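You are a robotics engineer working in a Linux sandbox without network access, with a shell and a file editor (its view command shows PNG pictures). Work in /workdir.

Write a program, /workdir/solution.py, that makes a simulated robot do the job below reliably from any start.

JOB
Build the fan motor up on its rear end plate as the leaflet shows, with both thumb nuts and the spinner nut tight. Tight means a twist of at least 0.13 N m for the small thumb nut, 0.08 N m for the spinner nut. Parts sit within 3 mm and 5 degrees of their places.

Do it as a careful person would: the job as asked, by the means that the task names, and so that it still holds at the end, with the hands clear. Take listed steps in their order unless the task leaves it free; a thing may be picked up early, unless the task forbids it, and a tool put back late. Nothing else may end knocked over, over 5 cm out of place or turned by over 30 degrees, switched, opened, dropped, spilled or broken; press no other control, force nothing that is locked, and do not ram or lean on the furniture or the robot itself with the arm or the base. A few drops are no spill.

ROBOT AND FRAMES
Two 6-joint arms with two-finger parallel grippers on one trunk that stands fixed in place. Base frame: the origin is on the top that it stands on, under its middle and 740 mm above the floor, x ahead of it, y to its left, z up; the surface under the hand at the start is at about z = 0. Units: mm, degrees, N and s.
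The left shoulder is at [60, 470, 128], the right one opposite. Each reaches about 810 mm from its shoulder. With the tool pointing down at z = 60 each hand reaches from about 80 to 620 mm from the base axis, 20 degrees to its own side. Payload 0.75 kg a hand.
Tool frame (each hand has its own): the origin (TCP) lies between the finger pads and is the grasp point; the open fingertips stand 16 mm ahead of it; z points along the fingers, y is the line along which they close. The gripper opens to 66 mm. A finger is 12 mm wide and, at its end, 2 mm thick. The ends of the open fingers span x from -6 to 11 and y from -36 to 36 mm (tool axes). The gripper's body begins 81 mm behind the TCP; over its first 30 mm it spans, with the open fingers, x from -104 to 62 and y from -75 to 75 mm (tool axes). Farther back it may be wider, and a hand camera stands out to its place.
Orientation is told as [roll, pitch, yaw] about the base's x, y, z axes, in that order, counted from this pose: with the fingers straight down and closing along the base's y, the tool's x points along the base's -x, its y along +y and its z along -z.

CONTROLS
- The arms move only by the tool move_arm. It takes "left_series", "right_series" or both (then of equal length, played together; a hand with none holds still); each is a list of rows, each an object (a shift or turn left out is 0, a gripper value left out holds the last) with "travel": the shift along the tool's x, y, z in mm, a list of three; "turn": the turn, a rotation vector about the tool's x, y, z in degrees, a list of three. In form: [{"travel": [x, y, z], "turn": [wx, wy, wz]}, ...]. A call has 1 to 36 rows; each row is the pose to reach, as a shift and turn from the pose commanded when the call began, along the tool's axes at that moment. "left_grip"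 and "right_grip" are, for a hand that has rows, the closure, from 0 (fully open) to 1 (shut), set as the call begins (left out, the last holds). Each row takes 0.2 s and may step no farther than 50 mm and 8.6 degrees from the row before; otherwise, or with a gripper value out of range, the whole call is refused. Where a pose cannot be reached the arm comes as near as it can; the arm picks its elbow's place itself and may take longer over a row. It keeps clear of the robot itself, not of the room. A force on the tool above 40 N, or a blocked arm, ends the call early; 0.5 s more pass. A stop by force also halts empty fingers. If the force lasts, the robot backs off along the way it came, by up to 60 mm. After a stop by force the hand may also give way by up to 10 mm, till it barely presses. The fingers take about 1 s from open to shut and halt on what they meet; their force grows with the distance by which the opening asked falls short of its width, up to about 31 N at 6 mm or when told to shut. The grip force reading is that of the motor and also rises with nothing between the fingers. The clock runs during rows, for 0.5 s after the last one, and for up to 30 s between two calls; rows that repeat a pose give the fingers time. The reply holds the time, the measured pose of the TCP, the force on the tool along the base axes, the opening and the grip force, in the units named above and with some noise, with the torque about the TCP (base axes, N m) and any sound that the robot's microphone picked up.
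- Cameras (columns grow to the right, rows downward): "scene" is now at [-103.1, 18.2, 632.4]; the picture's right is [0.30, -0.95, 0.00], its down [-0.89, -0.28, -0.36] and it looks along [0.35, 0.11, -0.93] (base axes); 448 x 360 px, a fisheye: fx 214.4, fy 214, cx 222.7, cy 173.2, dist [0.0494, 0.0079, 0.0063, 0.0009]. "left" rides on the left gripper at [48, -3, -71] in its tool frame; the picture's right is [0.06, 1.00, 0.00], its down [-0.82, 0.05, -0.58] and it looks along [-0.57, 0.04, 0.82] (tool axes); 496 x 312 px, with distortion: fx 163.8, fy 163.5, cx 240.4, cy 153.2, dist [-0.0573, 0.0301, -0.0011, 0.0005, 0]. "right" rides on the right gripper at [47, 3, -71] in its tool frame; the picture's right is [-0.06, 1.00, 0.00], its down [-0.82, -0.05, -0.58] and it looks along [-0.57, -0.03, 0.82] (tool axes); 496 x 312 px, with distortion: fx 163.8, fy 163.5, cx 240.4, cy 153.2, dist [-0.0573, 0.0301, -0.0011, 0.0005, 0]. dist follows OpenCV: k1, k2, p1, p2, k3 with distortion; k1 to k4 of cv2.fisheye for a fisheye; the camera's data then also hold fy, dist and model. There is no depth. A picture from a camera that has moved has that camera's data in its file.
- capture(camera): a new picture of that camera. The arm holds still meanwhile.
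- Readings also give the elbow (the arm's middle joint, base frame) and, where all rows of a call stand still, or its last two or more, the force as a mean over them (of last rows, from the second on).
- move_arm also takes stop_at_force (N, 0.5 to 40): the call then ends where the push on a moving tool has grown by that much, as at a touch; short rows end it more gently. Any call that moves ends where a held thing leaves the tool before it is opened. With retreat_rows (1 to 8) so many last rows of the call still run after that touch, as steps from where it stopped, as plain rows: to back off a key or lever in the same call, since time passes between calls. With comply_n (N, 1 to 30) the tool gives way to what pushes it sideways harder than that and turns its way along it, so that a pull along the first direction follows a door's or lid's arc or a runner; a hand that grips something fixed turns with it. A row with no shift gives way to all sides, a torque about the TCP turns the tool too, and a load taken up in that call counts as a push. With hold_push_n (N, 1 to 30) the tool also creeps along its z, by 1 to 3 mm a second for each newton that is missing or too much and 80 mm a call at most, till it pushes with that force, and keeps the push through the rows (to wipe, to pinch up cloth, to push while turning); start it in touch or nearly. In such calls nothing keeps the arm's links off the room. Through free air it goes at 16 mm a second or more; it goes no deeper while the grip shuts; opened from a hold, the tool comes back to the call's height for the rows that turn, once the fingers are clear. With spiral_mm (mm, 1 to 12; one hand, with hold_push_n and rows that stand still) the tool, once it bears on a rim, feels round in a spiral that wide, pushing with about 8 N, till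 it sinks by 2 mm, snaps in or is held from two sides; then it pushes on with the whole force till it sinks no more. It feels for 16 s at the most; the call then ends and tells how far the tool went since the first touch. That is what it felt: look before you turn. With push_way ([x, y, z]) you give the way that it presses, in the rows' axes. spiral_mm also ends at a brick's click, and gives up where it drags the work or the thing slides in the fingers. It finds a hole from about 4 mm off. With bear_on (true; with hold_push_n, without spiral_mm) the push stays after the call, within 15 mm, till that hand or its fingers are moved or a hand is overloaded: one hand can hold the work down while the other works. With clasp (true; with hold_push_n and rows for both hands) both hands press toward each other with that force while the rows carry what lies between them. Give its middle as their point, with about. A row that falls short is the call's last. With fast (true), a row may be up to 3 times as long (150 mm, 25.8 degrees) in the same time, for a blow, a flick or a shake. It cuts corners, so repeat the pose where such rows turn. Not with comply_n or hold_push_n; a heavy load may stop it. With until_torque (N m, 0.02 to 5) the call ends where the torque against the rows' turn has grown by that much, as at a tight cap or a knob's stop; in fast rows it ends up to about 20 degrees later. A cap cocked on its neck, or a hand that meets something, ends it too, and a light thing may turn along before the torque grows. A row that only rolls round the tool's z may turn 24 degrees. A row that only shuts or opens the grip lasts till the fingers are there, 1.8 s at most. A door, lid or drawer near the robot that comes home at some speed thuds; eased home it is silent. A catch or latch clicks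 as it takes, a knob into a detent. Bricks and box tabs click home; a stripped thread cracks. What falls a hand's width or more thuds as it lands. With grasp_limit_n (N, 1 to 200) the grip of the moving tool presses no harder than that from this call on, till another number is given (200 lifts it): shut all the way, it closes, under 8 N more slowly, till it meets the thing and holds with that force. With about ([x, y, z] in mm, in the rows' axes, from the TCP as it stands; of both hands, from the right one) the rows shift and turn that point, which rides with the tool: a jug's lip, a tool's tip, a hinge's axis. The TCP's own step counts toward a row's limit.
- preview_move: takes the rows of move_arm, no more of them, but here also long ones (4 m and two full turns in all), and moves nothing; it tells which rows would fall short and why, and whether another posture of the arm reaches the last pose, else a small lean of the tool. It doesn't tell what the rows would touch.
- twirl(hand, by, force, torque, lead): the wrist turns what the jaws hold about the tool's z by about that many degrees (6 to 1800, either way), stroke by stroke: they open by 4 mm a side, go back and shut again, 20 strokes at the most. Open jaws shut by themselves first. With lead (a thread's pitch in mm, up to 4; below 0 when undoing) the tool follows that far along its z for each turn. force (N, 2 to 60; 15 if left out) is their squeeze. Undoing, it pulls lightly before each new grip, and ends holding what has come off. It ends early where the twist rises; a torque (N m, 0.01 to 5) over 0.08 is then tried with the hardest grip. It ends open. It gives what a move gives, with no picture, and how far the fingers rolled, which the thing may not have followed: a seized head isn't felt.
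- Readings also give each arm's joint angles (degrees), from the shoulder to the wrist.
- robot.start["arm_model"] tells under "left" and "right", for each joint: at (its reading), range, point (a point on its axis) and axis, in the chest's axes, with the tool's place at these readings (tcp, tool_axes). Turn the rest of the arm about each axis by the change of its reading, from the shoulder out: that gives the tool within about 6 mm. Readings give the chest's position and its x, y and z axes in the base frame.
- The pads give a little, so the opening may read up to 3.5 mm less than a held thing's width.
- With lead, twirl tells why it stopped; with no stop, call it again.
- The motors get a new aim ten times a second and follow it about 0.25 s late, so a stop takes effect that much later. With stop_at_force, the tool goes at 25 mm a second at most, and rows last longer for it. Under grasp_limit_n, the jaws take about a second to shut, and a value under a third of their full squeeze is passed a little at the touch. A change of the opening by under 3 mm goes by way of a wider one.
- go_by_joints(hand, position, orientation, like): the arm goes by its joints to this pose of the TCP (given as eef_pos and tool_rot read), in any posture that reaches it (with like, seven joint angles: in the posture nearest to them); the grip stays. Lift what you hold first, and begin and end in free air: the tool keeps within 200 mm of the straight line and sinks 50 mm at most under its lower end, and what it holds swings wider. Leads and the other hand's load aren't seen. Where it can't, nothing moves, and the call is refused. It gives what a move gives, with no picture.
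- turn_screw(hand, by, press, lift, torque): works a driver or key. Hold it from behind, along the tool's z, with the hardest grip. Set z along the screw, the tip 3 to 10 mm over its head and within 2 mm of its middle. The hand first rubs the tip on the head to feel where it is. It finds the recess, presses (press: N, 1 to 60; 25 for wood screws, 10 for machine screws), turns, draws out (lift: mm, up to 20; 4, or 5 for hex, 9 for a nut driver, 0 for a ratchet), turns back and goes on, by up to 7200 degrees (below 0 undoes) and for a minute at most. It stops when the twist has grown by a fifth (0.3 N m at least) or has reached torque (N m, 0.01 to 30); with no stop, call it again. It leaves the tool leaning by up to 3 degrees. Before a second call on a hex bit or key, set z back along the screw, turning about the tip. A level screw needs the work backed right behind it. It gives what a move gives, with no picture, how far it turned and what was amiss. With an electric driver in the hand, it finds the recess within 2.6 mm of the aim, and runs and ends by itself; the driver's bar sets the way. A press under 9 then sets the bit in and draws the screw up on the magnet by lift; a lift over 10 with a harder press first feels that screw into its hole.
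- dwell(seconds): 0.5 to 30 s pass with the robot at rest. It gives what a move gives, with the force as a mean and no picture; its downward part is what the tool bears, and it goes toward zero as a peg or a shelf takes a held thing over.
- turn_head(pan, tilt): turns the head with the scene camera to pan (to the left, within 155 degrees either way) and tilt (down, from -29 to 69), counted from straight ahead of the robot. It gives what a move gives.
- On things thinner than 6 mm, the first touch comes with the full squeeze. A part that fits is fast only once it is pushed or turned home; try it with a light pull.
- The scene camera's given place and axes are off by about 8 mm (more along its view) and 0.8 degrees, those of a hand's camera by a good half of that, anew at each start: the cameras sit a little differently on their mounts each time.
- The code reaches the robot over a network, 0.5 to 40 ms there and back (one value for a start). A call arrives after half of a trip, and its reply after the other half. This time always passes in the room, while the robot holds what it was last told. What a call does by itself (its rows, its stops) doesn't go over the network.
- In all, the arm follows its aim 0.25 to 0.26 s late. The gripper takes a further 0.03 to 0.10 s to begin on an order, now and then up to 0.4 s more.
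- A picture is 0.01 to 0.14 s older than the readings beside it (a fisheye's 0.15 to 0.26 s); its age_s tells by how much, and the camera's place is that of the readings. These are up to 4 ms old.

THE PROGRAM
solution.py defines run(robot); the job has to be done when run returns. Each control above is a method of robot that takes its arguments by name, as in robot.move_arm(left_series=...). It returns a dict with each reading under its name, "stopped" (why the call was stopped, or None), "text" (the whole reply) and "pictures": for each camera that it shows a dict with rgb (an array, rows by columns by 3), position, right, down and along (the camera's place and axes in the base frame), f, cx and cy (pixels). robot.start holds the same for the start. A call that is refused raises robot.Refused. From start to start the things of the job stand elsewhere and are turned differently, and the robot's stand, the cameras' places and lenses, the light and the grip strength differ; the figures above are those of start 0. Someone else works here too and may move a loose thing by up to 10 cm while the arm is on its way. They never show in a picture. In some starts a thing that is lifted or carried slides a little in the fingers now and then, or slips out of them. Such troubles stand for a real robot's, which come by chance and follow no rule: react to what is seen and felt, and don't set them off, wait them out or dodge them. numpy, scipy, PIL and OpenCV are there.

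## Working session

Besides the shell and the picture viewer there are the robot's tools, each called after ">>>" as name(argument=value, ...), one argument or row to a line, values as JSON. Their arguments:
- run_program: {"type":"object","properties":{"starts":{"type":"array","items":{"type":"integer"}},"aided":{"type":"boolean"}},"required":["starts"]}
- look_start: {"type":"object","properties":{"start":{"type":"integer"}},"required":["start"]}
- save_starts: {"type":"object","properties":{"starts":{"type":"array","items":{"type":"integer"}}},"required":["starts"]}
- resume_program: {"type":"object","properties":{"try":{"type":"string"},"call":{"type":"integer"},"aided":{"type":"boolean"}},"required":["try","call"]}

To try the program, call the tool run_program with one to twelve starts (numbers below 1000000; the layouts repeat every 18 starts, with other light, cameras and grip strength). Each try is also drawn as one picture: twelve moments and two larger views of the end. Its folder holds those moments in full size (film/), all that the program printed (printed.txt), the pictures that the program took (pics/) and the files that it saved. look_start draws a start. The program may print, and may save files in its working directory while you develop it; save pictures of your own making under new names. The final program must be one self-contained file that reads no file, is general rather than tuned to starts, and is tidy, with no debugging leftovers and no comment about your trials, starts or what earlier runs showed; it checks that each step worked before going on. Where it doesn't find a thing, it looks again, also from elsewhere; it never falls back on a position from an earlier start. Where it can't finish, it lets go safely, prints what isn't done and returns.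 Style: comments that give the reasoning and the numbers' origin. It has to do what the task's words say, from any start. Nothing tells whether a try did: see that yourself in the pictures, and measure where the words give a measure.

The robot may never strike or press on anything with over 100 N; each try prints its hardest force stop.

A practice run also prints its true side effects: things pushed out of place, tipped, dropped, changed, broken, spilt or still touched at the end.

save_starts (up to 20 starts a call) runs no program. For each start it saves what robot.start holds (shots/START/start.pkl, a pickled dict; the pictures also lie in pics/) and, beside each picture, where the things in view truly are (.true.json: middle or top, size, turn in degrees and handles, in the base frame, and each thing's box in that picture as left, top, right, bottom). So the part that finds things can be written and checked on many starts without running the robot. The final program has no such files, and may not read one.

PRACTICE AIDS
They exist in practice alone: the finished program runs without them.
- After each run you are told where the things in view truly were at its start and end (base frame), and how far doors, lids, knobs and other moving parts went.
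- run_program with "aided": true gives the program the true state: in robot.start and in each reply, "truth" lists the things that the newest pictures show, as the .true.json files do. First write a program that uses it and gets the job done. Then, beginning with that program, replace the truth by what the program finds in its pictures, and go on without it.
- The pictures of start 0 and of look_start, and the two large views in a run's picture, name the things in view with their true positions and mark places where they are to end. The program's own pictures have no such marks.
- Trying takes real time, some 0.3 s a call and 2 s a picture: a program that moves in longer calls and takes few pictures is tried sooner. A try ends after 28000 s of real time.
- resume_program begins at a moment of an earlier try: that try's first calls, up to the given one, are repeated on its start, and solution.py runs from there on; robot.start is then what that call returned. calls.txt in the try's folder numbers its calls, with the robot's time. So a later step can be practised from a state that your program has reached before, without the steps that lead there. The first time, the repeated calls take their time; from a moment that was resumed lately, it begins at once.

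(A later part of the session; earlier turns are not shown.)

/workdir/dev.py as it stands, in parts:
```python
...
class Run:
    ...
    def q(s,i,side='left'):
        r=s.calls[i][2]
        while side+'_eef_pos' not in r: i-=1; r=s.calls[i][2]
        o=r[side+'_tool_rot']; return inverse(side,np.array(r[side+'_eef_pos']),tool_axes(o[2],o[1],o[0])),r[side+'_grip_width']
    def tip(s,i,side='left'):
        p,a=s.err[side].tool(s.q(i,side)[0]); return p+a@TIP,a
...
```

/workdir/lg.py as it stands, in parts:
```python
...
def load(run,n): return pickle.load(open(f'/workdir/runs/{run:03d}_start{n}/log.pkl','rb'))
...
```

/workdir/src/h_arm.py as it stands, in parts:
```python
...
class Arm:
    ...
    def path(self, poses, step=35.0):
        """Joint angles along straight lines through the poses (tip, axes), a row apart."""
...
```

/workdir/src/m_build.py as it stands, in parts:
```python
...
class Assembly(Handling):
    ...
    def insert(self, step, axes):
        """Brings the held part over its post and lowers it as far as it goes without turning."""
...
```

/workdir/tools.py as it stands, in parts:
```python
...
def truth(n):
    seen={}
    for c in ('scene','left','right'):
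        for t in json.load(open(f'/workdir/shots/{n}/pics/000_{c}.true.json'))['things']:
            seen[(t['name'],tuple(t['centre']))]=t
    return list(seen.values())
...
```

```bash
cd /workdir && cat src/m_build.py src/n_run.py exp/log.py
```

```text
# ------------------------------------------------------------------ building

PITCH = 0.8         # of both threads: the nuts sink by this much with each turn


@dataclass
class Screwing:
    """How a kind of nut is turned."""
    yaw: float      # the hand's at the start of a stroke, against the rear plate
    sweep: float    # of one stroke
    tips: float     # the fingertips above the nut's seat
    tight: float    # the job's twist (N m)
    aim: float      # that, with a margin for the readings' noise


# At a stud the fingers meet the shaft beyond 30 degrees either way; on the shaft the wrist's range is the limit.
SCREWING = {NUT: Screwing(WORK_YAW + 30, 60, 8, 0.13, 0.20), SPINNER: Screwing(90, 288, 3.5, 0.08, 0.15)}


class Assembly(Handling):
    """Puts the parts on the rear end plate, one by one."""

    def __init__(self, robot):
        super().__init__(robot)
        self.done = []
        self.brought = False        # whether the part of the present step may be on the motor

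    def mounting_axes(self, step):
        """The hand's axes with which a part can be put in its place: a list of choices for each way to hold it."""
        if step.kind.square:
            choices = [(0, 180), (-90, 90)]
        elif step.thread:
            choices = [[SCREWING[step.kind].yaw]]
        else:
            choices = [WORK_YAW + np.array([0, -12, 12])]
        return [[self.bench.built[0].axes @ tool_axes(yaw) for yaw in yaws] for yaws in choices]

    def mounting_room(self, step, axes, things):
        tip = self.bench.place_of(step).at(z=step.kind.grip)
        if not self.left.reaches(tip, axes):
            return -np.inf
        return min([40.0] + [clearance(tip, axes, FULL_OPENING, thing.cloud()) for thing in things])

    def make_room(self, step):
        """Moves away the parts that would hinder a step, or that it would put out of the fingers' reach."""
        bench = self.bench
        for thing in list(bench.loose):
            # A front plate that does not lie flat on the table may hide other parts, or pin them down.
            if thing.kind is PLATE and (thing.tilt() > 1 or thing.position[2] > 4):
                self.shift(thing)
                self.survey(thing.position)
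        place = bench.place_of(step)
        for thing in list(bench.loose):
            if thing.kind is not step.kind and np.linalg.norm((thing.position - place.position)[:2]) < 150:
                hinders = any(-np.inf < max(self.mounting_room(step, axes, [thing]) for axes in choices) < 5
                              for choices in self.mounting_axes(step))
                if not hinders and step.kind.large:
                    now, then = self.best_grasp(thing), self.best_grasp(thing, [place])
                    hinders = now is not None and now.room > 0 and (then is None or then.room < min(now.room - 1, 4)
                                                                    or now.direct > then.direct)
                if hinders:
                    note("in the way", thing)  #dev
                    self.shift(thing)

    def fetch(self, kind):
        """Gets a part into the left hand, gripped from straight above."""
        thing = self.part(kind)
        for _ in range(3):
            grasp = self.best_grasp(thing)
            if grasp is None or grasp.direct:
                return self.pick(thing, grasp)
            thing = self.shift(thing)
        raise Trouble(f"the {kind.name} cannot be gripped from above")

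    def sink(self, height, slack):
        """Lowers the held part to a height, feeling for the way where it sticks. Tells whether it got there."""
        arm = self.left
        for _ in range(2):
            if self.lower(arm, height, 3) < slack:
                return True
            note("stuck", arm.carried().position[2] - height, arm.reply["left_force"])  #dev
            arm.press(6, spiral_mm=3.5)
            note("spiral", arm.carried().position[2] - height, arm.reply["stopped"])  #dev
        return self.lower(arm, height, 3) < slack

    def insert(self, step, axes):
        """Brings the held part over its post and lowers it as far as it goes without turning."""
        arm, bench = self.left, self.bench
        fixture, rotors = bench.built[0], [thing for thing in bench.built if thing.kind is ROTOR]
        entries = [fixture.at(*step.at, height) for height in step.entries]
        if rotors and step.at == CENTRE:
            # The shaft has play in its bearings, and leans.
            entries[0][:2] = rotors[0].at(z=ROTOR.height)[:2]
        self.travel(arm, *arm.pose_for(entries[0] + 14 * UP, axes))
        self.examine(arm)
        if step.kind.square:
            axes = fixture.axes @ about_z(180 * round((arm.carried().yaw() - fixture.yaw()) / 180)) @ arm.held.axes.T
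        elif step.kind is ROTOR:
            axes = Rotation.align_vectors(UP, axes @ arm.held.axes[:, 2])[0].as_matrix() @ axes
        # Fingertips that reach below a part's foot land first.
        rest = fixture.at(z=step.seat + step.thread + max(0, -step.kind.grip))[2]
        for _ in range(3):
            for entry, following in zip(entries, entries[1:] + [None]):
                off = arm.settle(*arm.pose_for(entry + 4 * UP, axes))
                note("over", off)  #dev
                if not (self.sink(rest, 2.5) if following is None else self.sink(following[2] + 20, 10)):
                    break
                if following is None:
                    note("at seat", arm.carried().position - bench.place_of(step).position, arm.look() and "")  #dev
                    return
                arm.ease()
            arm.ease()
            arm.go(arm.pose_for(entries[0] + 14 * UP, axes), step=8, rest=2)
            self.examine(arm)
        raise Trouble(f"the {step.kind.name} would not go into its place")

    def mount(self, step):
        """Puts the held part on the motor and lets it go."""
        arm, bench = self.left, self.bench
        choices = [axes for each in self.mounting_axes(step) for axes in each
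                   if not step.kind.square or abs((bench.built[0].axes.T @ axes @ arm.held.axes.T)[0, 0]) > 0.7]
        axes = max(choices, key=lambda axes: min(self.mounting_room(step, axes, bench.loose), 8))
        self.insert(step, axes)
        if step.thread:
            arm.roll(SCREWING[step.kind].sweep, hold_push_n=3)
            note("started", arm.carried().position - bench.place_of(step).position, arm.look() and "")  #dev
        arm.ease()
        if step.kind is SPINNER:
            # It would topple off if let go before the thread has it, so it is tried with a light pull.
            height = arm.tip[2]
            arm.go((arm.tip + 8 * UP, arm.axes), step=3, rest=2)
            note("pull", arm.tip[2] - height, arm.reply["left_force"], arm.look() and "")  #dev
            if arm.tip[2] - height > 4.5:
                raise Trouble("the spinner nut's thread did not take")
        self.release(arm, 7 if step.thread else 11)

    # Screwing

    def block_impeller(self):
        """Puts the right hand's shut fingers between two blades, and returns the poses of their way back."""
        arm, impeller = self.right, self.bench.built[-1]
        gap = -75 + wrap(blade_gap(self.left.look(), impeller) + 75, 72)
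        # Nearly level and with its camera up, the hand keeps below the left one and above the table.
        axes = about_z(np.clip(gap, -90, -55)) @ tool_axes(0, 70)
        tip = impeller.at(z=-3) + 46 * about_z(gap)[:, 0]
        way = [(np.array([330.0, -200, 200]), tool_axes(-80)), (tip - 50 * axes[:, 2], axes)]
        self.out.add(arm)
        arm.go(*way, opening=0, rest=2)
        note("blocker", gap, arm.look() and arm.q)  #dev
        arm.go((tip, axes), step=10, rest=2)
        note("blocked", arm.tip - tip, arm.look() and arm.reply["right_force"])  #dev
        return way[::-1]

    def regrip(self, step, axes):
        """Opens the fingers round a nut and turns them back, to the start of a stroke."""
        arm = self.left
        tip = self.bench.place_of(step).at(z=SCREWING[step.kind].tips) + axes @ OFF_AXIS
        arm.roll_to(axes, wait=2, opening=step.kind.width + 7)
        if arm.tip[2] > tip[2] + 15:
            arm.settle(tip + 22 * UP, axes, 1.2)
        if np.linalg.norm((arm.tip - tip) / [1.5, 1.5, 2.5]) > 1:
            note("resettle", arm.tip - tip, quiet=True)  #dev
            arm.settle(tip, axes, 1.0, rise=5)

    def tighten(self, how):
        """Turns a nut in small steps till the twist is as aimed at, or the stroke is over. Returns the twist."""
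        arm = self.left
        # With open fingers the reading is the wrist's own friction.
        idle = [arm.roll(1.2) for _ in range(7)][1:]
        arm.rest(1, opening=0)
        twists = []
        while len(twists) < 4 or (np.mean(twists[-3:]) < how.aim and 3 * len(twists) < min(how.sweep, 130) - 10):
            twists.append(arm.roll(3) - np.mean(idle))
            if len(twists) % 3 == 1: arm.look()  #dev
        note("tighten", np.round(idle, 2), np.round(twists, 2), arm.opening, arm.reply["left_grip_force"], arm.look() and "")  #dev
        note("again", [arm.roll(0.01) for _ in range(4)])  #dev
        return np.mean(twists[-4:])

    def screw(self, step):
        """Turns a nut down its thread, stroke by stroke, and makes it tight."""
        arm, how, width = self.left, SCREWING[step.kind], step.kind.width
        axes, readings, rounds = self.mounting_axes(step)[0][0], [], 0
        for stroke in range(int(1.5 * 360 * step.thread / PITCH / how.sweep) + 20):
            self.regrip(step, axes)
            # A light push through the first turn makes the thread take.
            push = {"hold_push_n": 3} if stroke * how.sweep < 280 else {}
            readings.append(arm.roll(how.sweep, pace=12, wait=2, opening=width - 8, until_torque=0.08, **push))
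            note("stroke", stroke, readings[-1], arm.opening, arm.tip - self.bench.place_of(step).position, arm.reply["stopped"], (step.kind is SPINNER or stroke % 6 == 0) and arm.look() and step.kind is SPINNER and self.right.look() and "", quiet=True)  #dev
            bites = arm.reply["stopped"] or readings[-1] > np.median(readings) + 0.08
            if abs(arm.opening - width) > 3:
                raise Trouble(f"the {step.kind.name} is not between the fingers")
            if push:
                arm.ease()
            if bites:
                self.regrip(step, axes)
                twist = self.tighten(how)
                rounds += twist > how.tight - 0.04
                # Where the pads slip before the aim is reached, more rounds give no more.
                if twist > (how.tight + how.aim) / 2 or rounds == 3:
                    self.regrip(step, axes)
                    return twist
        raise Trouble(f"the {step.kind.name} does not get tight")

    def fasten(self, step):
        way_back = []
        try:
            if step.kind is SPINNER:
                way_back = self.block_impeller()
            twist = self.screw(step)
            print(f"The {step.kind.name} took a twist of {twist:.2f} N m.")
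        finally:
            self.left.rest(3, opening=step.kind.width + 7)
            if way_back:
                self.right.go(*way_back)
                self.park(self.right)

    # Checking

    def look_at(self, step):
        """A picture of a step's place from above, between the open fingers."""
        arm, fixture = self.left, self.bench.built[0]
        above = fixture.at(*step.at, max(115, step.entries[0] + 12 + step.kind.height * (step.kind is SPINNER)))
        if np.linalg.norm((arm.tip - above)[:2]) < 8:
            arm.go((np.r_[arm.tip[:2], above[2]], arm.axes), step=20)
        else:
            self.travel(arm, above, self.mounting_axes(step)[0][0])
        arm.rest(3, opening=FULL_OPENING)
        return arm.look()

    def is_on(self, step, view):
        bench, place = self.bench, self.bench.place_of(step)
        seen, score = search(place, [view], 2.5, others=bench.built, heights=np.arange(0, step.thread + 1))
        seen, share = fit(seen, [view], [1, 1, 0.5, 1, 1, 1], bench.built)
        note("inspect", step.kind.name, seen.position - place.position, seen.tilt(), score, share, colour_misfit(seen, [view]))  #dev
        return score > 0.3

    def measure_shaft(self, view):
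        for rotor in (thing for thing in self.bench.built if thing.kind is ROTOR):
            others = [other for other in self.bench.built if other is not rotor]
            leans = [(x, y, 0) for x in np.arange(-2, 2.1, 0.5) for y in np.arange(-2, 2.1, 0.5)]
            leaning = search(Thing(ROTOR, rotor.position), [view], 0, leans, others)[0]
            rotor.axes = fit(leaning, [view], [0, 0, 0, 1, 1, 0], others, reaches=(2, 1.5, 1))[0].axes
            note("shaft", rotor.at(z=127) - self.bench.built[0].position)  #dev

    def attempt(self, step):
        """One go at a step. After a trouble it goes on from where the part has got to."""
        if self.recover() or not self.brought or not self.is_on(step, self.look_at(step)):
            self.brought = False
            self.make_room(step)
            self.fetch(step.kind)
            self.brought = True
            self.mount(step)
        if step.thread:
            self.fasten(step)
        view = self.look_at(step)
        if not self.is_on(step, view):
            self.unsure = self.bench.built[0].position
            raise Trouble(f"the {step.kind.name} is not in its place")
        self.bench.built.append(self.bench.place_of(step))
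        self.bench.wanted.remove(step.kind)
        self.measure_shaft(view)

    def build(self):
        self.first_survey()
        for step in STEPS:
            note("STEP", step.kind.name)  #dev
            self.brought = False
            for _ in range(6):
                try:
                    self.attempt(step)
                    break
                except Trouble as trouble:
                    print(f"Trying again, as {trouble}.")
                    note("TROUBLE", str(trouble), self.left.look() and "")  #dev
            else:
                raise Trouble(f"the {step.kind.name} could not be fitted")
            self.done.append(step)

    def leave(self):
        """Lets go of anything held, on the table if it can, and takes both hands away."""
        for arm in (self.left, self.right):
            try:
                if arm.held is not None:
                    self.set_down(arm)
            except Trouble:
                arm.rest(4, opening=FULL_OPENING)
                arm.held = None
            if arm in self.out:
                self.park(arm)


def run(robot):
    robot = Logged(robot)  #dev
    job = Assembly(robot)
    try:
        job.build()
    except (Trouble, robot.Refused) as trouble:
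        print(f"Stopped, as {trouble}. Not done:", ", ".join(step.kind.name for step in STEPS if step not in job.done))
        note("GAVE UP", str(trouble))  #dev
    except Exception: note("CRASH", traceback.format_exc()); print(traceback.format_exc()[-600:])  #dev
    try:
        job.leave()
    except (Trouble, robot.Refused) as trouble:
        print(f"The hands could not be taken clear, as {trouble}.")
    finally: note("END", len(job.done)); robot.close()  #dev
import pickle, traceback, time
np.set_printoptions(precision=2, suppress=True, linewidth=400)
LOG = {"calls": [], "notes": []}
NOW = [0]
TEXT = open("log.txt", "w")


class Logged:
    """Counts the calls and keeps their readings."""
    def __init__(self, robot):
        self.robot, self.start, self.Refused = robot, robot.start, robot.Refused
        self.keep("start", {}, robot.start)

    def keep(self, name, args, reply):
        r = {k: v for k, v in reply.items() if k not in ("pictures", "text", "arm_model")}
        NOW[0] = reply.get("time", NOW[0])
        lines = [l for l in reply.get("text", "").split("\n") if not l.startswith(("left_", "right_", "chest", "head", "time", "left joints", "right joints", "stops so"))]
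        LOG["calls"].append((name, {k: v for k, v in args.items() if not k.endswith("series")}, r, lines))
        if name == "move_arm" and any(l.strip() for l in lines) and not reply.get("stopped"):
            note("said", " | ".join(lines)[:200], quiet=not any(w in reply["text"] for w in ("sound", "heard", "crack", "thud", "click")))

    def __getattr__(self, name):
        def call(**args):
            reply = getattr(self.robot, name)(**args)
            self.keep(name, args, reply)
            return reply
        return call

    def close(self):
        pickle.dump(LOG, open("log.pkl", "wb")); TEXT.flush()


def plain(x):
    if isinstance(x, Thing): return ("thing", x.kind.name, x.position.copy(), x.axes.copy())
    if isinstance(x, dict): return [(plain(k), plain(v)) for k, v in x.items()]
    if isinstance(x, (list, tuple)): return [plain(v) for v in x]
    return x.copy() if isinstance(x, np.ndarray) else x if isinstance(x, (str, int, float, bool, np.number, np.bool_, type(None))) else str(x)


def shown(x):
    if isinstance(x, Thing): return "%s(%.1f %.1f %.1f%s%s)" % (x.kind.name.split()[-1] if x.kind is not SPINNER else "spinner", *x.position, " y%.0f" % x.yaw() if x.kind.square or x.kind is FIXTURE else "", " t%.1f" % min(x.tilt(), 180 - x.tilt()) if 0.5 < x.tilt() < 179.5 else "")
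    if isinstance(x, dict): return " ".join(shown(k) + ":" + shown(v) for k, v in x.items())
    if isinstance(x, (list, tuple)): return "[" + " ".join(map(shown, x)) + "]"
    if isinstance(x, (float, np.floating)): return "%.2f" % x
    return str(x)


def note(tag, *args, quiet=False):
    call, now = len(LOG["calls"]) - 1, NOW[0]
    LOG["notes"].append((tag, call, plain(args)))
    print("%s%d %.0fs %s" % ("." * quiet, call, now, tag), *map(shown, args), file=TEXT, flush=True)
```

```bash
cd /workdir && ls runs | tail -40 | tr '\n' ' '; grep -l . runs/023*/log.txt | wc -l; grep -h "left the tool\|thud" runs/02[2-4]*/log.txt | cut -c1-200 | head -30; echo; for f in runs/023*/log.txt; do echo $f $(grep -c " pick " $f) $(tail -1 $f); done; cat lg.py; sed -n 1,200p dev.py
```

```text
017_start13 017_start14 017_start16 017_start17 017_start2 017_start4 017_start6 017_start9 018_start1 019_start1 020_start1 021_start0 021_start1 021_start10 021_start12 021_start13 021_start14 021_start16 021_start17 021_start2 021_start4 021_start6 021_start9 022_start1 023_start0 023_start11 023_start14 023_start15 023_start16 023_start2 023_start3 023_start5 023_start6 023_start7 023_start8 023_start9 024_start19 024_start22 024_start25 024_start27 12
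379 693s said heard: thud | hardest press of base, trunk or arm so far: 45 N
876 1548s said heard: thud, thud
1321 2364s said heard: thud | hardest press of base, trunk or arm so far: 36 N
399 724s TROUBLE stopped in row 12 (left hand): the held thing left the tool; the commanded pose is now the measured one 
557 1010s said heard: thud, thud

runs/023_start0/log.txt 23 1882 2781s END 17
runs/023_start11/log.txt 0 19 19s END 0
runs/023_start14/log.txt 16 380 698s END 7
runs/023_start15/log.txt 0 17 21s END 0
runs/023_start16/log.txt 16 940 1650s END 13
runs/023_start2/log.txt 25 2253 4854s END 16
runs/023_start3/log.txt 16 538 1054s END 9
runs/023_start5/log.txt 16 762 1981s END 8
runs/023_start6/log.txt 19 1884 3054s END 13
runs/023_start7/log.txt 7 1111 1861s END 4
runs/023_start8/log.txt 20 2084 4586s END 16
runs/023_start9/log.txt 22 687 1252s END 11
import pickle, numpy as np
np.set_printoptions(precision=2,suppress=True,linewidth=220)
def load(run,n): return pickle.load(open(f'/workdir/runs/{run:03d}_start{n}/log.pkl','rb'))
SHORT={"motor bearing":'bearing',"stud sleeve":'sleeve',"wound stator":'stator',"motor rotor":'rotor',"shaft spacer":'spacer',"front end plate":'plate',"fibre washer":'washer',"small thumb nut":'nut',"drive collar":'collar',"fan impeller":'impeller',"spinner nut":'spinner'}
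def truths(L,i):
    return [t for t in (L['calls'][i][2].get('truth') or []) if t['name'] in SHORT]
def fixture(L):
    f=[a for t,c,a in L['notes'] if t=='fixture'][-1][0][2]; return np.round(f/10)*10
def near(L,i,r=45):
    f=fixture(L)
    return ' '.join('%s(%.0f,%.0f,%.0f%s)'%(SHORT[t['name']],*(np.array(t['centre'])-f),' t%.0f'%t['tilt'] if t.get('tilt',0)>1.5 else '') for t in sorted(truths(L,i),key=lambda t:t['centre'][2]) if np.linalg.norm((np.array(t['centre'])-f)[:2])<r and t['centre'][2]>15)
import glob,pickle,json,sys,time
for _f in sorted(glob.glob('/workdir/src/*.py')): exec(compile(open(_f).read(),_f,'exec'))
from tools import truth,start,plot,sheet
np.set_printoptions(precision=2,suppress=True,linewidth=200)
def oldviews(files,errors):
    V=[]
    for f in files:
        for l in pickle.load(open(f,'rb')):
            s=l.get('side','left')
            if l['pic'] and s!='scene':
                r=l['r']; o=r[s+'_tool_rot']; v=View(l['pic'],errors[s],inverse(s,np.array(r[s+'_eef_pos']),tool_axes(o[2],o[1],o[0])),r[s+'_grip_width']); v.tag=l['tag']; V.append(v)
    return V
def level(v,centre,z,half,res=0.25):
    g=np.arange(-half,half,res); P=np.stack(np.broadcast_arrays(centre[0]-g[:,None],centre[1]-g[None,:],z),-1)
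    return sample(v.rgb,v.project(P),cv2.INTER_CUBIC)
def draw(v,pts,k=5,box=None,gamma=.75):
    uv=v.project(pts) if pts.shape[-1]==3 else pts
    if box is None:
        c=(uv.min(0)+uv.max(0))/2; h=max((uv.max(0)-uv.min(0)).max()/2+8,15); box=(c[0]-h,c[1]-h,2*h,2*h); k=k/(2*h) if k>20 else k
    M=np.array([[k,0,-box[0]*k],[0,k,-box[1]*k]],float)
    im=cv2.warpAffine((255*(v.rgb/255.)**gamma).astype(np.uint8),M,(int(round(box[2]*k)),int(round(box[3]*k))),flags=cv2.INTER_CUBIC)
    for p in (uv-box[:2])*k: cv2.circle(im,tuple(int(x) for x in np.round(p*8)),7,(0,255,0),-1,cv2.LINE_AA,3)
    return im
def newlog(path,errors=None):
    if errors is None:
        E=pickle.load(open('/workdir/exp/err1.pkl','rb')); errors={s:Errors(s,E[s]) for s in E}
    out=[]
    for e in pickle.load(open(path,'rb')):
        if len(e)==5: v=View(e[1],errors[e[2]],e[3],e[4]); v.tag=e[0]; v.fit=None; out.append(v)
        elif e[0]=='fit': out[-1].fit=e[1]
    return out
def crop(v,p,h,size=400,pts=None):
    c=v.project(np.array([p],float))[0]; d=np.linalg.norm(v.position-p); r=h*164/d*1.15
    return cv2.resize(draw(v,np.zeros((0,2)) if pts is None else pts,size/(2*r),(c[0]-r,c[1]-r,2*r,2*r)),(size,size))
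STARTS=[0,1,2,4,6,9,10,12,13,14,16,17]
COUNT={k:{BEARING:2,SLEEVE:4,WASHER:2,NUT:2}.get(k,1) for k in KINDS}
def survey(n):
    E,pts=pickle.load(open(f'/workdir/exp/cal{n}.pkl','rb')); err={s:Errors(s,E[s]) for s in E}
    return newlog(f'/workdir/runs/017_start{n}/log.pkl',err),err,pts
KIND={"motor bearing":BEARING,"stud sleeve":SLEEVE,"wound stator":STATOR,"motor rotor":ROTOR,"shaft spacer":SPACER,"front end plate":PLATE,"fibre washer":WASHER,"small thumb nut":NUT,"drive collar":COLLAR,"fan impeller":IMPELLER,"spinner nut":SPINNER}
EXTRA={0:[('spinner',197,-98)],4:[('sleeve',341,278)],6:[('nut',159,-141)],9:[('washer',458,283),('washer',421,282)],10:[('sleeve',288,350),('washer',381,343),('washer',347,333)],12:[('bearing',96,210),('bearing',74,162),('sleeve',512,305),('spacer',169,288)],13:[('sleeve',168,-87),('spacer',89,233),('nut',137,34)],17:[('washer',371,300),('nut',109,41)],1:[('spinner',113,-5)]}
def parts(n): return [(KIND[t['name']],*t['centre'][:2]) for t in truth(n) if t['name'] in KIND]+[(globals()[k.upper()],x,y) for k,x,y in EXTRA.get(n,[])]
from lg import load,truths,near,SHORT
from PIL import Image
BY={k.name:k for k in KINDS}
def th(p): return Thing(BY[p[1]],p[2],p[3])
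class Run:
    def __init__(s,run,n):
        s.L=load(run,n); s.dir=f'/workdir/runs/{run:03d}_start{n}'; s.notes=s.L['notes']; s.calls=s.L['calls']; s.n=n
        s.pics=dict(zip([i for i,c in enumerate(s.calls) if c[0]=='capture'],sorted([f for f in glob.glob(s.dir+'/pics/*.png') if '/000_' not in f],key=lambda f:int(f.split('/')[-1].split('_')[0]))))
        s.err={k:Errors(k,v) for k,v in [a for t,c,a in s.notes if t=='errors'][0][0]}
        s.fix=th([a for t,c,a in s.notes if t=='fixture'][-1][0]); s.true=np.array([min((260,310),key=lambda x:abs(x-s.fix.position[0])),round((s.fix.position[1]-30)/50)*50+30,30.])
    def q(s,i,side='left'):
        r=s.calls[i][2]
        while side+'_eef_pos' not in r: i-=1; r=s.calls[i][2]
        o=r[side+'_tool_rot']; return inverse(side,np.array(r[side+'_eef_pos']),tool_axes(o[2],o[1],o[0])),r[side+'_grip_width']
    def tip(s,i,side='left'):
        p,a=s.err[side].tool(s.q(i,side)[0]); return p+a@TIP,a
    def view(s,i):
        side=s.calls[i][1]['camera']; f=s.pics[i][:-4]; p=json.load(open(f+'.json')); p['rgb']=np.array(Image.open(f+'.png').convert('RGB'))
        return View(p,s.err[side],*s.q(i,side))
    def steps(s):
        out=[]
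        for t,c,a in s.notes:
            if t=='STEP': out.append([])
            if out: out[-1].append((t,c,a))
        return out
def label(im,text): cv2.putText(im,text,(4,16),0,.5,(255,255,0),1,cv2.LINE_AA); return im
```

```bash
cd /workdir && grep -n "" runs/023_start6/log.txt | sed -n '1,400p' | grep -v ":\.[0-9]* [0-9]*s \(survey\|press\|watch\|stroke\|resettle\)" | awk -F: '$2+0>=370 && $2+0<=440' | cut -c1-220; cat tools.py | head -40; ls runs/023_start6 runs/023_start6/film | head -40
```

```text
182:371 680s held sleeve(-1.9 0.0 9.5) [-0.    0.04  0.01] 0.68 10.80
183:373 685s held sleeve(-1.9 0.0 9.5) [-0.07 -0.14 -0.02] 0.51 10.80
184:378 695s over [-0.01  0.35 -0.98]
187:381 700s at seat [ 0.84 -1.31 -0.79] 
188:386 706s inspect sleeve [ 0.36  0.3  -0.01] 0.65 0.55 0.63 1.05
189:386 706s shaft [ -4.64   4.84 118.12]
190:386 706s STEP sleeve
191:386 706s pick sleeve(61.1 207.2 0.0) left yaw -90 lean 0 room 37.5 merit 10.1 open 28
194:390 712s seen sleeve(61.2 207.0 -0.0) [ 0.09 -0.2  -0.02] 0.74 0.82 0.84
195:395 719s shut [ 0.25 -0.32 -1.31] 11.10 25.10
196:397 721s held sleeve(0.3 0.0 8.7) [-0.29  0.08 -0.01] 0.67 11.10
197:399 724s TROUBLE stopped in row 12 (left hand): the held thing left the tool; the commanded pose is now the measured one 
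207:419 759s found [175.63 204.08 167.07] impeller(384.2 -130.9 0.0):0.81 plate(119.9 134.0 1.7 y90):0.78 collar(171.7 -183.6 0.0):0.80 washer(388.8 220.4 17.0):0.79 nut(167.4 -91.4 0.0):0.79 spinner(520.0 -216.8 0.0):0.
208:423 781s inspect sleeve [-0.16  2.71 -0.03] 0.52 0.42 0.50 2.10
209:426 783s inspect sleeve [-3.05  0.56 -0.02] 0.42 0.42 0.39 1.64
210:426 783s shaft [ -2.18   3.25 118.24]
211:426 783s STEP front end plate
212:426 783s pick plate(119.9 134.0 1.7 y90) left yaw -90 lean 0 room 40.0 merit 10.1 open 66
215:430 789s seen plate(119.6 133.5 1.6 y90) [-0.29 -0.45 -0.15] 0.81 0.74 0.44
216:435 797s shut [-3.77 -0.03 -0.33] 57.10 24.90
217:437 799s held plate(0.0 0.0 -0.6 y0) [ 0.19  0.02 -0.03] 0.66 57.10
218:440 805s held plate(0.2 0.0 -0.7 y0) [ 0.12  0.02 -0.22] 0.57 57.10
import pickle, json, numpy as np, cv2
def start(n): return pickle.load(open(f'/workdir/shots/{n}/start.pkl','rb'))
def truth(n):
    seen={}
    for c in ('scene','left','right'):
        for t in json.load(open(f'/workdir/shots/{n}/pics/000_{c}.true.json'))['things']:
            seen[(t['name'],tuple(t['centre']))]=t
    return list(seen.values())
def up(rgb,k,name):
    cv2.imwrite(name,cv2.resize(rgb[...,::-1],None,fx=k,fy=k,interpolation=cv2.INTER_CUBIC))
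from scipy.spatial.transform import Rotation as Rot
def camR(p): return np.array([p['right'],p['down'],p['along']],float).T
def KD(p):
    return np.array([[p['f'],0,p['cx']],[0,p['fy'],p['cy']],[0,0,1.]]), np.array(p['dist'],float)
def ray(p,uv):
    K,D=KD(p); uv=np.array(uv,float).reshape(-1,1,2)
    n=(cv2.fisheye.undistortPoints(uv,K,D) if p['model']=='fisheye' else cv2.undistortPoints(uv,K,D)).reshape(-1,2)
    d=np.c_[n,np.ones(len(n))]@camR(p).T
    return d/np.linalg.norm(d,axis=1,keepdims=True)
def onplane(p,uv,z=0):
    d=ray(p,uv); c=np.array(p['position'],float)
    return c+d*((z-c[2])/d[:,2])[:,None]
def proj(p,X):
    K,D=KD(p); X=(np.array(X,float).reshape(-1,3)-p['position'])@camR(p)
    if p['model']=='fisheye': return cv2.fisheye.projectPoints(X.reshape(-1,1,3),np.zeros(3),np.zeros(3),K,D)[0].reshape(-1,2)
    return cv2.projectPoints(X,np.zeros(3),np.zeros(3),K,D)[0].reshape(-1,2)
def plot(series,name,W=1400,H=260):
    """series: list of (title, [y arrays])"""
    out=[]
    for title,ys in series:
        im=np.full((H,W,3),255,np.uint8); lo=min(np.nanmin(y) for y in ys); hi=max(np.nanmax(y) for y in ys)+1e-9
        n=max(len(y) for y in ys)
        for k,y in enumerate(ys):
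            pts=np.c_[50+np.arange(len(y))*(W-60)/max(n-1,1),H-10-(np.array(y)-lo)/(hi-lo)*(H-30)].astype(np.int32)
            col=[(200,0,0),(0,0,220),(0,150,0),(0,140,200),(150,0,150),(0,0,0)][k%6]
            cv2.polylines(im,[pts],False,col,1,cv2.LINE_AA)
            if n<300:
                for q in pts: cv2.circle(im,tuple(map(int,q)),2,col,-1)
        cv2.putText(im,f'{title} [{lo:.2f},{hi:.2f}]',(60,14),0,0.5,(0,0,0),1); im[-1]=0; out.append(im)
    cv2.imwrite(name,np.vstack(out))
runs/023_start6:
calls.txt
film
film.png
log.pkl
log.txt
pics
printed.txt
solution.py

runs/023_start6/film:
00_0s.png
01_47s.png
02_162s.png
03_257s.png
04_414s.png
05_820s.png
06_1012s.png
07_1391s.png
08_1714s.png
09_2110s.png
10_2879s.png
11_3054s.png
```

```bash
cd /workdir && grep -v "^\.[0-9]* [0-9]*s \(survey\|press\|watch\|stroke\|resettle\|errors\)" runs/023_start8/log.txt | grep "STEP\|END\|fixture" | cut -c1-120 | head -40; python - <<'E'
from lg import *
L=load(23,8)
import collections
# time by call type
T=collections.Counter();N=collections.Counter()
prev=0
for name,args,r,lines in L['calls']:
    t=r.get('time',prev)
    if t>1500: break
    T[name]+=t-prev;N[name]+=1;prev=t
print(T,N)
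print(L['calls'][100][2].keys()); print(L['calls'][100][2].get('truth')[:2])
E
```

```text
90 153s fixture plate(309.7 82.4 29.5 y0)
90 153s fixture plate(309.8 82.2 29.7 y0) 0.77
90 153s STEP bearing
115 191s STEP sleeve
140 231s STEP sleeve
170 298s STEP stator
197 353s STEP rotor
220 398s STEP red spacer
258 490s STEP bearing
289 578s STEP sleeve
314 615s STEP sleeve
374 732s STEP front end plate
409 805s STEP washer
437 850s STEP washer
466 899s STEP thumb nut
761 1364s STEP thumb nut
1090 1855s STEP blue collar
1152 2015s STEP impeller
1203 2103s STEP spinner nut
2084 4586s END 16
Counter({'move_arm': 1498.3, 'start': 0.0, 'capture': 0.0}) Counter({'move_arm': 673, 'capture': 163, 'start': 1})
dict_keys(['stopped', 'time', 'left_eef_pos', 'left_tool_rot', 'left_force', 'left_mean force', 'left_moment', 'left_grip_width', 'left_grip_force', 'left_joint angles', 'left_elbow', 'right_eef_pos', 'right_tool_rot', 'right_force', 'right_mean force', 'right_moment', 'right_grip_width', 'right_grip_force', 'right_joint angles', 'right_elbow', "left joints allow a turn about the tool's z of", 'chest position', 'chest axes', 'head pan, tilt', 'truth'])
[{'name': 'motor bearing', 'centre': [222.0, 238.0, 20.0], 'size': [22.0, 22.0, 7.0], 'yaw': -99.0, 'tilt': 0, 'foot_top_z': [17.0, 24.0]}, {'name': 'motor bearing', 'centre': [230.0, 291.0, 20.0], 'size': [22.0, 22.0, 7.0], 'yaw': -99.0, 'tilt': 0, 'foot_top_z': [17.0, 24.0]}]
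```

```bash
cd /workdir && python - <<'E'
from lg import *
L=load(23,6)
for i in range(395,430):
    name,args,r,lines=L['calls'][i]
    sl=[(t['centre'],t['tilt'],t['yaw']) for t in (r.get('truth') or []) if t['name']=='stud sleeve']
    print(i,name,r.get('time'),r.get('left_eef_pos'),r.get('left_grip_width'),[l for l in lines if l.strip()][:3] if name!='capture' else '', sl if name=='capture' or i<401 else '')
E
grep "^419 " runs/023_start6/log.txt | cut -c1-900
```

```text
395 move_arm 719.2 [60.4, 200.6, 25.6] 11.1 [] [([287.0, 53.0, 38.0], 0, 28.0), ([64.0, 206.0, 8.0], 0, 31.0), ([333.0, 7.0, 38.0], 0, -46.0)]
396 move_arm 720.9 [59.5, 199.5, 48.8] 11.1 [] [([287.0, 53.0, 38.0], 0, 28.0), ([63.0, 205.0, 31.0], 0, 31.0), ([333.0, 7.0, 38.0], 0, -46.0)]
397 capture None None None  [([287.0, 53.0, 38.0], 0, 28.0), ([63.0, 205.0, 31.0], 0, 31.0), ([333.0, 7.0, 38.0], 0, -46.0)]
398 move_arm 723.9 [174.3, 198.4, 192.6] 0.3 ['heard: thud', 'stopped in row 12 (left hand): the held thing left the tool; the commanded pose is now the measured one'] [([287.0, 53.0, 38.0], 0, 28.0), ([63.0, 214.0, 6.0], 90, -3.0), ([333.0, 7.0, 38.0], 0, -46.0)]
399 capture None None None  [([287.0, 53.0, 38.0], 0, 28.0), ([63.0, 214.0, 6.0], 90, -3.0), ([333.0, 7.0, 38.0], 0, -46.0)]
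400 move_arm 725.9 [174.1, 198.8, 192.2] 23.0 [] [([287.0, 53.0, 38.0], 0, 28.0), ([63.0, 214.0, 6.0], 90, -3.0), ([333.0, 7.0, 38.0], 0, -46.0)]
401 move_arm 731.0 [275.8, 158.4, 189.9] 65.9 [] 
402 capture None None None  [([287.0, 53.0, 38.0], 0, 28.0), ([333.0, 7.0, 38.0], 0, -46.0)]
403 move_arm 733.0 [157.1, 249.6, 192.9] 65.9 [] 
404 capture None None None  [([287.0, 53.0, 38.0], 0, 28.0), ([63.0, 214.0, 6.0], 90, -3.0), ([333.0, 7.0, 38.0], 0, -46.0)]
405 move_arm 734.8 [152.5, 125.0, 202.1] 65.9 [] 
406 capture None None None  [([287.0, 53.0, 38.0], 0, 28.0), ([63.0, 214.0, 6.0], 90, -3.0), ([333.0, 7.0, 38.0], 0, -46.0)]
407 move_arm 736.6 [163.5, 15.3, 191.5] 65.9 [] 
408 capture None None None  [([287.0, 53.0, 38.0], 0, 28.0), ([63.0, 214.0, 6.0], 90, -3.0), ([333.0, 7.0, 38.0], 0, -46.0), ([333.0, 7.0, 74.0], 0, 141.0)]
409 move_arm 741.6 [330.5, 142.9, 193.9] 65.9 [] 
410 capture None None None  [([287.0, 53.0, 38.0], 0, 28.0), ([63.0, 214.0, 6.0], 90, -3.0), ([333.0, 7.0, 38.0], 0, -46.0), ([333.0, 7.0, 74.0], 0, 141.0)]
411 move_arm 745.4 [195.2, 237.7, 194.3] 65.9 [] 
412 capture None None None  [([287.0, 53.0, 38.0], 0, 28.0), ([63.0, 214.0, 6.0], 90, -3.0), ([333.0, 7.0, 38.0], 0, -46.0), ([333.0, 7.0, 74.0], 0, 141.0)]
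413 move_arm 751.2 [202.5, 169.0, 194.8] 65.9 [] 
414 move_arm 755.4 [179.2, 132.2, 198.2] 65.9 [] 
415 capture None None None  [([287.0, 53.0, 38.0], 0, 28.0), ([63.0, 214.0, 6.0], 90, -3.0), ([333.0, 7.0, 38.0], 0, -46.0), ([333.0, 7.0, 74.0], 0, 141.0)]
416 move_arm 757.4 [314.2, 72.6, 191.1] 65.9 [] 
417 capture None None None  [([287.0, 53.0, 38.0], 0, 28.0), ([63.0, 214.0, 6.0], 90, -3.0), ([333.0, 7.0, 38.0], 0, -46.0), ([333.0, 7.0, 74.0], 0, 141.0)]
418 move_arm 759.4 [333.6, 234.2, 198.9] 65.9 [] 
419 capture None None None  [([287.0, 53.0, 38.0], 0, 28.0), ([63.0, 214.0, 6.0], 90, -3.0), ([333.0, 7.0, 38.0], 0, -46.0)]
420 move_arm 779.0 [287.2, 48.9, 160.5] 65.9 [] 
421 move_arm 779.7 [284.6, 48.8, 160.8] 65.9 [] 
422 move_arm 780.8 [284.7, 48.3, 161.6] 65.9 [] 
423 capture None None None  [([287.0, 53.0, 38.0], 0, 28.0), ([333.0, 7.0, 38.0], 0, -46.0), ([333.0, 7.0, 74.0], 0, 141.0)]
424 move_arm 781.9 [284.3, 49.2, 162.2] 65.9 [] 
425 move_arm 783.0 [284.4, 49.1, 162.5] 65.9 [] 
426 capture None None None  [([287.0, 53.0, 38.0], 0, 28.0), ([333.0, 7.0, 38.0], 0, -46.0), ([333.0, 7.0, 74.0], 0, 141.0)]
427 move_arm 787.0 [116.8, 127.3, 190.0] 65.9 [] 
428 capture None None None  [([287.0, 53.0, 38.0], 0, 28.0), ([63.0, 214.0, 6.0], 90, -3.0), ([333.0, 7.0, 38.0], 0, -46.0)]
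429 move_arm 789.1 [120.9, 127.0, 46.0] 65.9 [] 
419 759s found [175.63 204.08 167.07] impeller(384.2 -130.9 0.0):0.81 plate(119.9 134.0 1.7 y90):0.78 collar(171.7 -183.6 0.0):0.80 washer(388.8 220.4 17.0):0.79 nut(167.4 -91.4 0.0):0.79 spinner(520.0 -216.8 0.0):0.76 nut(155.0 -140.6 0.0):0.75 washer(424.7 220.5 17.0):0.67 sleeve(63.3 217.4 0.0):0.30
```

```bash
cd /workdir && python - <<'E'
from lg import *
import glob
# slides in the fingers: change of held position between the examine at the pick and the one at the goal
for run,ns in ((23,[0,2,3,5,6,7,8,9,14,16]),(24,[19,22,25,27])):
  for n in ns:
    L=load(run,n); out=[]; last=None
    for t,c,a in L['notes']:
        if t=='shut': last=None
        if t=='held':
            if last is not None and (np.linalg.norm(a[1])>0.7 or a[2]<0.35): out.append('%s@%d %s sh%.2f'%(a[0][1],c,np.round(a[1],1),a[2]))
            last=a
    print(run,n,sum(t=='shut' for t,c,a in L['notes']),out)
E
```

```text
23 0 23 ['front end plate@106 [-0.3 -0.   0.2] sh0.30', 'front end plate@486 [-1.9  0.1  0.2] sh0.46', 'front end plate@542 [-0.5  0.1 -0.8] sh0.66']
23 2 24 ['rotor@288 [-1.1  0.3  0. ] sh0.51', 'impeller@1364 [ 0.8 -0.4 -0. ] sh0.33']
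23 3 9 []
23 5 16 ['bearing@332 [-0.9  0.1  0. ] sh0.43', 'sleeve@436 [0.  0.1 0. ] sh0.35']
23 6 17 ['rotor@289 [-1.1 -0.3  0.1] sh0.64', 'thumb nut@601 [-0.2 -0.1 -0. ] sh0.34']
23 7 5 []
23 8 20 ['bearing@271 [ 1.3 -0.1  0.2] sh0.56', 'impeller@1193 [-0.2 -0.7 -0. ] sh0.25']
23 9 20 ['rotor@315 [-1.2  0.3  0. ] sh0.51']
23 14 11 []
23 16 16 ['rotor@258 [-0.6  0.4  0. ] sh0.59']
24 19 1 []
24 22 0 []
24 25 1 []
24 27 1 []
```

```bash
cd /workdir && python - <<'E'
from tools import *
import os
for n in range(18):
    if not os.path.exists(f'shots/{n}'): continue
    T=truth(n)
    print(n,[(t['name'],t['centre'],t.get('size')) for t in T if 'rotor' in t['name']], [ (t['name'],t['centre']) for t in T if 'rear' in t['name'] or 'fixture' in t['name']])
print(sorted(set(t['name'] for n in range(18) for t in truth(n))))
E
grep -v "^\.[0-9]* [0-9]*s \(survey\|watch\|stroke\|resettle\|errors\)" runs/023_start7/log.txt | awk '/STEP rotor/{f=1} f' | head -30 | cut -c1-260
```

```text
0 [('motor rotor', [343.0, -190.0, 64.0], [30.0, 30.0, 127.0])] []
1 [('motor rotor', [172.0, 173.0, 64.0], [30.0, 30.0, 127.0])] []
2 [('motor rotor', [127.0, 54.0, 64.0], [30.0, 30.0, 127.0]), ('rotor block', [275.0, -95.0, 13.0], [56.0, 56.0, 26.0])] []
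3 [('motor rotor', [232.0, 188.0, 64.0], [30.0, 30.0, 127.0])] []
4 [('motor rotor', [102.0, 52.0, 64.0], [30.0, 30.0, 127.0])] []
5 [('motor rotor', [252.0, 134.0, 64.0], [30.0, 30.0, 127.0]), ('rotor block', [275.0, -45.0, 13.0], [56.0, 56.0, 26.0])] []
6 [('motor rotor', [365.0, -1.0, 64.0], [30.0, 30.0, 127.0]), ('rotor block', [275.0, -95.0, 13.0], [56.0, 56.0, 26.0])] []
7 [('motor rotor', [310.0, -189.0, 64.0], [30.0, 30.0, 127.0])] []
8 [('motor rotor', [298.0, 156.0, 64.0], [30.0, 30.0, 127.0])] []
9 [('motor rotor', [246.0, 88.0, 64.0], [30.0, 30.0, 127.0])] []
10 [('motor rotor', [183.0, 80.0, 64.0], [30.0, 30.0, 127.0])] []
11 [('motor rotor', [139.0, -147.0, 64.0], [30.0, 30.0, 127.0])] []
12 [('motor rotor', [40.0, -122.0, 64.0], [30.0, 30.0, 127.0])] []
13 [('motor rotor', [151.0, -335.0, 64.0], [30.0, 30.0, 127.0]), ('rotor block', [225.0, -95.0, 13.0], [56.0, 56.0, 26.0])] []
14 [('motor rotor', [210.0, 69.0, 64.0], [30.0, 30.0, 127.0])] []
15 [('motor rotor', [111.0, 38.0, 64.0], [30.0, 30.0, 127.0])] []
16 [('motor rotor', [133.0, 238.0, 64.0], [30.0, 30.0, 127.0])] []
17 [('motor rotor', [297.0, 215.0, 64.0], [30.0, 30.0, 127.0])] []
['bearing rest', 'drive collar', 'fan impeller', 'fibre washer', 'front end plate', 'motor bearing', 'motor rotor', 'narrow wedge', 'parts rest', 'rotor block', 'shaft spacer', 'small thumb nut', 'spinner nut', 'stator leaflet', 'stud sleeve', 'wide wedge', 'wide wedge block', 'wound stator']
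235 415s STEP rotor
235 415s pick rotor(305.6 -190.9 0.0) right yaw 45 lean 0 room 40.0 merit 6.2 open 23
240 429s seen rotor(305.1 -190.4 0.0) [-0.5   0.52  0.04] 0.53 0.53 0.09
248 443s shut [-0.04  0.87 -0.58] 6.80 32.90
250 444s held rotor(0.8 0.0 81.4) [-0.73 -0.71 -0.02] 0.74 6.80
250 444s set down rotor(180.0 -60.0 0.0) 11.97
252 449s held rotor(0.1 -0.7 81.4) [ 0.05 -0.19 -0.02] 0.65 6.80
.258 461s press 8.03
259 461s down rotor(174.9 -70.2 8.7 t2.0)
261 464s pick rotor(174.9 -70.2 0.0) left yaw -75 lean 0 room 40.0 merit 10.2 open 23
264 474s watch [rotor(174.9 -70.2 0.0)]
284 507s found [174.92 -70.21   0.  ] impeller(389.3 -65.0 0.0):0.88 plate(195.9 95.2 1.7 y161):0.85 collar(428.5 36.7 0.0):0.86 nut(288.6 179.6 0.0):0.74 sleeve(222.4 297.9 0.0):0.74 washer(380.1 289.5 17.0):0.72 washer(344.6 284.4 17.0):0.70 sleeve(70.4 130.
285 507s TROUBLE a rotor was not where it had been 
367 622s found None impeller(389.0 -64.9 0.0):0.87 plate(195.9 95.1 1.7 y161):0.84 collar(428.6 36.4 0.0):0.87 spinner(479.2 -194.0 0.0):0.76 nut(288.5 179.7 0.0):0.74 sleeve(222.3 297.7 0.0):0.72 washer(344.7 284.2 17.0):0.71 washer(380.2 289.5 17.0):0.67 nut
449 757s found None impeller(389.3 -65.0 0.0):0.87 plate(195.8 95.1 1.7 y161):0.82 collar(429.2 36.5 0.0):0.88 sleeve(222.3 297.9 0.0):0.76 nut(288.6 179.9 0.0):0.75 washer(380.2 289.8 17.0):0.72 washer(344.6 284.4 17.0):0.68 sleeve(70.3 130.8 0.0):0.67 nut(41
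450 757s TROUBLE no rotor is to be seen 
532 896s found None impeller(389.1 -65.1 0.0):0.88 plate(196.0 95.3 1.7 y161):0.85 collar(429.0 36.4 0.0):0.87 spinner(479.0 -193.9 0.0):0.80 nut(288.6 179.7 0.0):0.74 sleeve(70.3 130.9 0.0):0.72 washer(380.2 289.5 17.0):0.70 sleeve(222.3 297.8 0.0):0.70 washe
614 1036s found None impeller(389.3 -65.1 0.0):0.87 plate(195.9 95.3 1.7 y161):0.85 collar(429.0 36.5 0.0):0.88 nut(288.5 179.9 0.0):0.75 sleeve(222.2 298.0 0.0):0.70 sleeve(70.3 130.8 0.0):0.68 washer(344.9 284.6 17.0):0.67 washer(380.5 289.9 17.0):0.66 nut(4
615 1036s TROUBLE no rotor is to be seen 
697 1173s found None impeller(389.3 -65.1 0.0):0.84 plate(195.8 95.2 1.7 y161):0.84 collar(429.1 36.6 0.0):0.88 nut(288.5 179.7 0.0):0.76 sleeve(222.2 297.9 0.0):0.74 washer(380.2 289.5 17.0):0.69 sleeve(70.2 130.9 0.0):0.69 washer(344.8 284.2 17.0):0.66 nut(4
779 1306s found None impeller(389.2 -65.0 0.0):0.86 plate(196.0 95.1 1.7 y161):0.85 collar(428.7 36.4 0.0):0.87 nut(288.4 179.7 0.0):0.75 washer(380.2 289.5 17.0):0.71 sleeve(222.4 298.0 0.0):0.70 washer(344.8 284.5 17.0):0.68 sleeve(70.5 130.7 0.0):0.67 nut(4
780 1306s TROUBLE no rotor is to be seen 
862 1440s found None impeller(389.1 -65.1 0.0):0.87 plate(196.0 95.1 1.7 y161):0.83 collar(428.9 36.3 0.0):0.88 nut(288.6 179.7 0.0):0.75 washer(380.2 289.5 17.0):0.70 sleeve(222.6 297.9 0.0):0.69 sleeve(70.2 130.8 0.0):0.69 nut(411.4 105.9 0.0):0.67 washer(34
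944 1573s found None impeller(389.3 -65.1 0.0):0.87 plate(195.9 95.1 1.7 y161):0.84 collar(428.7 36.3 0.0):0.89 nut(288.6 179.8 0.0):0.74 sleeve(222.3 298.0 0.0):0.69 sleeve(70.1 130.7 0.0):0.69 spinner(478.7 -194.0 0.0):0.68 nut(411.5 105.5 0.0):0.65 washer(3
945 1573s TROUBLE no rotor is to be seen 
1027 1708s found None impeller(389.3 -65.1 0.0):0.84 plate(195.9 95.1 1.7 y161):0.82 collar(429.2 36.4 0.0):0.86 nut(288.6 179.7 0.0):0.75 washer(344.8 284.4 17.0):0.70 sleeve(222.3 298.1 0.0):0.69 washer(380.2 289.5 17.0):0.69 sleeve(70.4 131.1 0.0):0.66 nut(
1109 1836s found None impeller(389.3 -64.8 0.0):0.82 plate(195.9 95.2 1.7 y161):0.85 collar(428.8 36.6 0.0):0.88 nut(288.5 179.6 0.0):0.76 sleeve(222.4 297.8 0.0):0.74 sleeve(70.1 130.7 0.0):0.72 washer(380.3 289.6 17.0):0.68 washer(344.8 284.4 17.0):0.67 nut(
1110 1836s TROUBLE no rotor is to be seen 
1110 1836s GAVE UP the rotor could not be fitted
1111 1861s END 4
```

```bash
cd /workdir && python - <<'E'
from dev import *
R=Run(23,7)
for i in range(249,263):
    name,args,r,lines=R.calls[i]
    if name=='capture': print(i,'capture'); continue
    print(i,r.get('time'),args,R.tip(i,'right')[0],R.q(i,'right')[0],r['right_force'],[l for l in lines if l.strip()][:2],[(t['centre'],t['tilt']) for t in (r.get('truth') or []) if t['name']=='motor rotor'])
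E
python - <<'E'
import sys; sys.path.insert(0,'/workdir')
from tools import *
for n in range(18):
    T=truth(n)
    print(n,[(t['name'],t['centre'],t.get('size'),t.get('yaw')) for t in T if 'wedge' in t['name'] or 'block' in t['name'] or 'leaflet' in t['name']])
E
```

```text
249 444.5 {} [ 303.83 -189.38  101.14] [ 47.91   6.65 103.16   3.04  68.97   1.82] [-0.2, -0.6, -5.4] [] [([309.0, -188.0, 83.0], 0)]
250 capture
251 449.0 {} [180.14 -59.29  97.08] [72.72 16.74 89.65  2.94 72.09 -4.19] [0.6, 0.9, 0.9] [] [([186.0, -58.0, 79.0], 0)]
252 capture
253 451.1 {} [182.46 -59.29  89.31] [72.52 17.34 90.3   2.72 70.9  -3.57] [1.9, 1.6, 10.2] [] [([188.0, -60.0, 64.0], 1)]
254 453.0 {} [182.57 -58.98  89.32] [72.4  17.13 90.61  2.96 70.41 -3.59] [3.1, 3.2, 13.6] [] [([188.0, -60.0, 64.0], 2)]
255 454.9 {} [181.05 -58.72  89.28] [72.41 17.19 90.53  3.38 70.57 -3.92] [1.9, -0.2, 14.3] [] [([186.0, -61.0, 64.0], 4)]
256 456.9 {} [181.53 -57.91  89.22] [72.36 17.09 90.69  3.41 70.11 -4.  ] [2.4, 3.5, 15.3] [] [([186.0, -61.0, 63.0], 5)]
257 458.8 {} [182.33 -58.55  88.89] [72.39 17.15 90.66  3.08 70.25 -3.75] [1.9, 1.3, 15.3] [] [([187.0, -62.0, 63.0], 7)]
258 460.6 {'hold_push_n': 2, 'push_way': [0.03640966078103503, -0.06912032477349737, 0.996943688131389]} [180.52 -63.6   89.4 ] [72.38 17.19 90.53  3.18 71.85 -3.62] [0.8, -4.0, 4.2] [] [([186.0, -66.0, 64.0], 4)]
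259 461.3 {} [176.14 -66.86  90.02] [72.6  17.2  90.43  3.63 73.16 -3.56] [-1.8, -6.8, -3.6] [] [([180.0, -69.0, 64.0], 5)]
260 462.6 {'right_grip': 0.7272727272727273} [175.65 -65.96  91.42] [72.7  17.25 90.07  3.62 73.45 -3.44] [-1.2, -5.9, -0.8] [] [([202.0, 7.0, 15.0], 90)]
261 464.4 {} [176.94 -64.5  138.8 ] [72.75 14.38 84.97  3.29 79.92 -3.23] [1.1, 0.0, -3.3] [] [([202.0, 7.0, 15.0], 90)]
262 469.5 {} [ 247.69 -421.53  229.17] [ 12.58 -30.89 115.36   3.41  93.71  11.82] [2.5, 1.7, 1.7] [] [([202.0, 7.0, 15.0], 90)]
0 []
1 []
2 [('rotor block', [275.0, -95.0, 13.0], [56.0, 56.0, 26.0], -90.0)]
3 [('stator leaflet', [559.0, -390.0, 133.0], [420.0, 193.0, 265.0], -90.0)]
4 []
5 [('rotor block', [275.0, -45.0, 13.0], [56.0, 56.0, 26.0], -90.0)]
6 [('rotor block', [275.0, -95.0, 13.0], [56.0, 56.0, 26.0], -90.0)]
7 [('wide wedge', [297.0, -334.0, 26.0], [8.0, 3.0, 52.0], -90.0)]
8 []
9 [('wide wedge', [261.0, -296.0, 26.0], [8.0, 3.0, 52.0], -90.0)]
10 [('wide wedge', [297.0, -334.0, 26.0], [8.0, 3.0, 52.0], -90.0), ('wide wedge', [333.0, -334.0, 26.0], [8.0, 3.0, 52.0], -90.0)]
11 [('wide wedge', [283.0, -384.0, 26.0], [8.0, 3.0, 52.0], -90.0)]
12 [('stator leaflet', [509.0, -490.0, 133.0], [420.0, 193.0, 265.0], -90.0), ('wide wedge', [211.0, -334.0, 26.0], [8.0, 3.0, 52.0], -90.0), ('wide wedge block', [265.0, -315.0, 9.0], [70.0, 140.0, 18.0], -90.0), ('wide wedge', [211.0, -296.0, 26.0], [8.0, 3.0, 52.0], -90.0)]
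13 [('rotor block', [225.0, -95.0, 13.0], [56.0, 56.0, 26.0], -90.0)]
14 []
15 []
16 []
17 [('narrow wedge', [297.0, -646.0, 26.0], [6.0, 3.0, 52.0], -90.0), ('stator leaflet', [559.0, -490.0, 133.0], [420.0, 193.0, 265.0], -90.0)]
```

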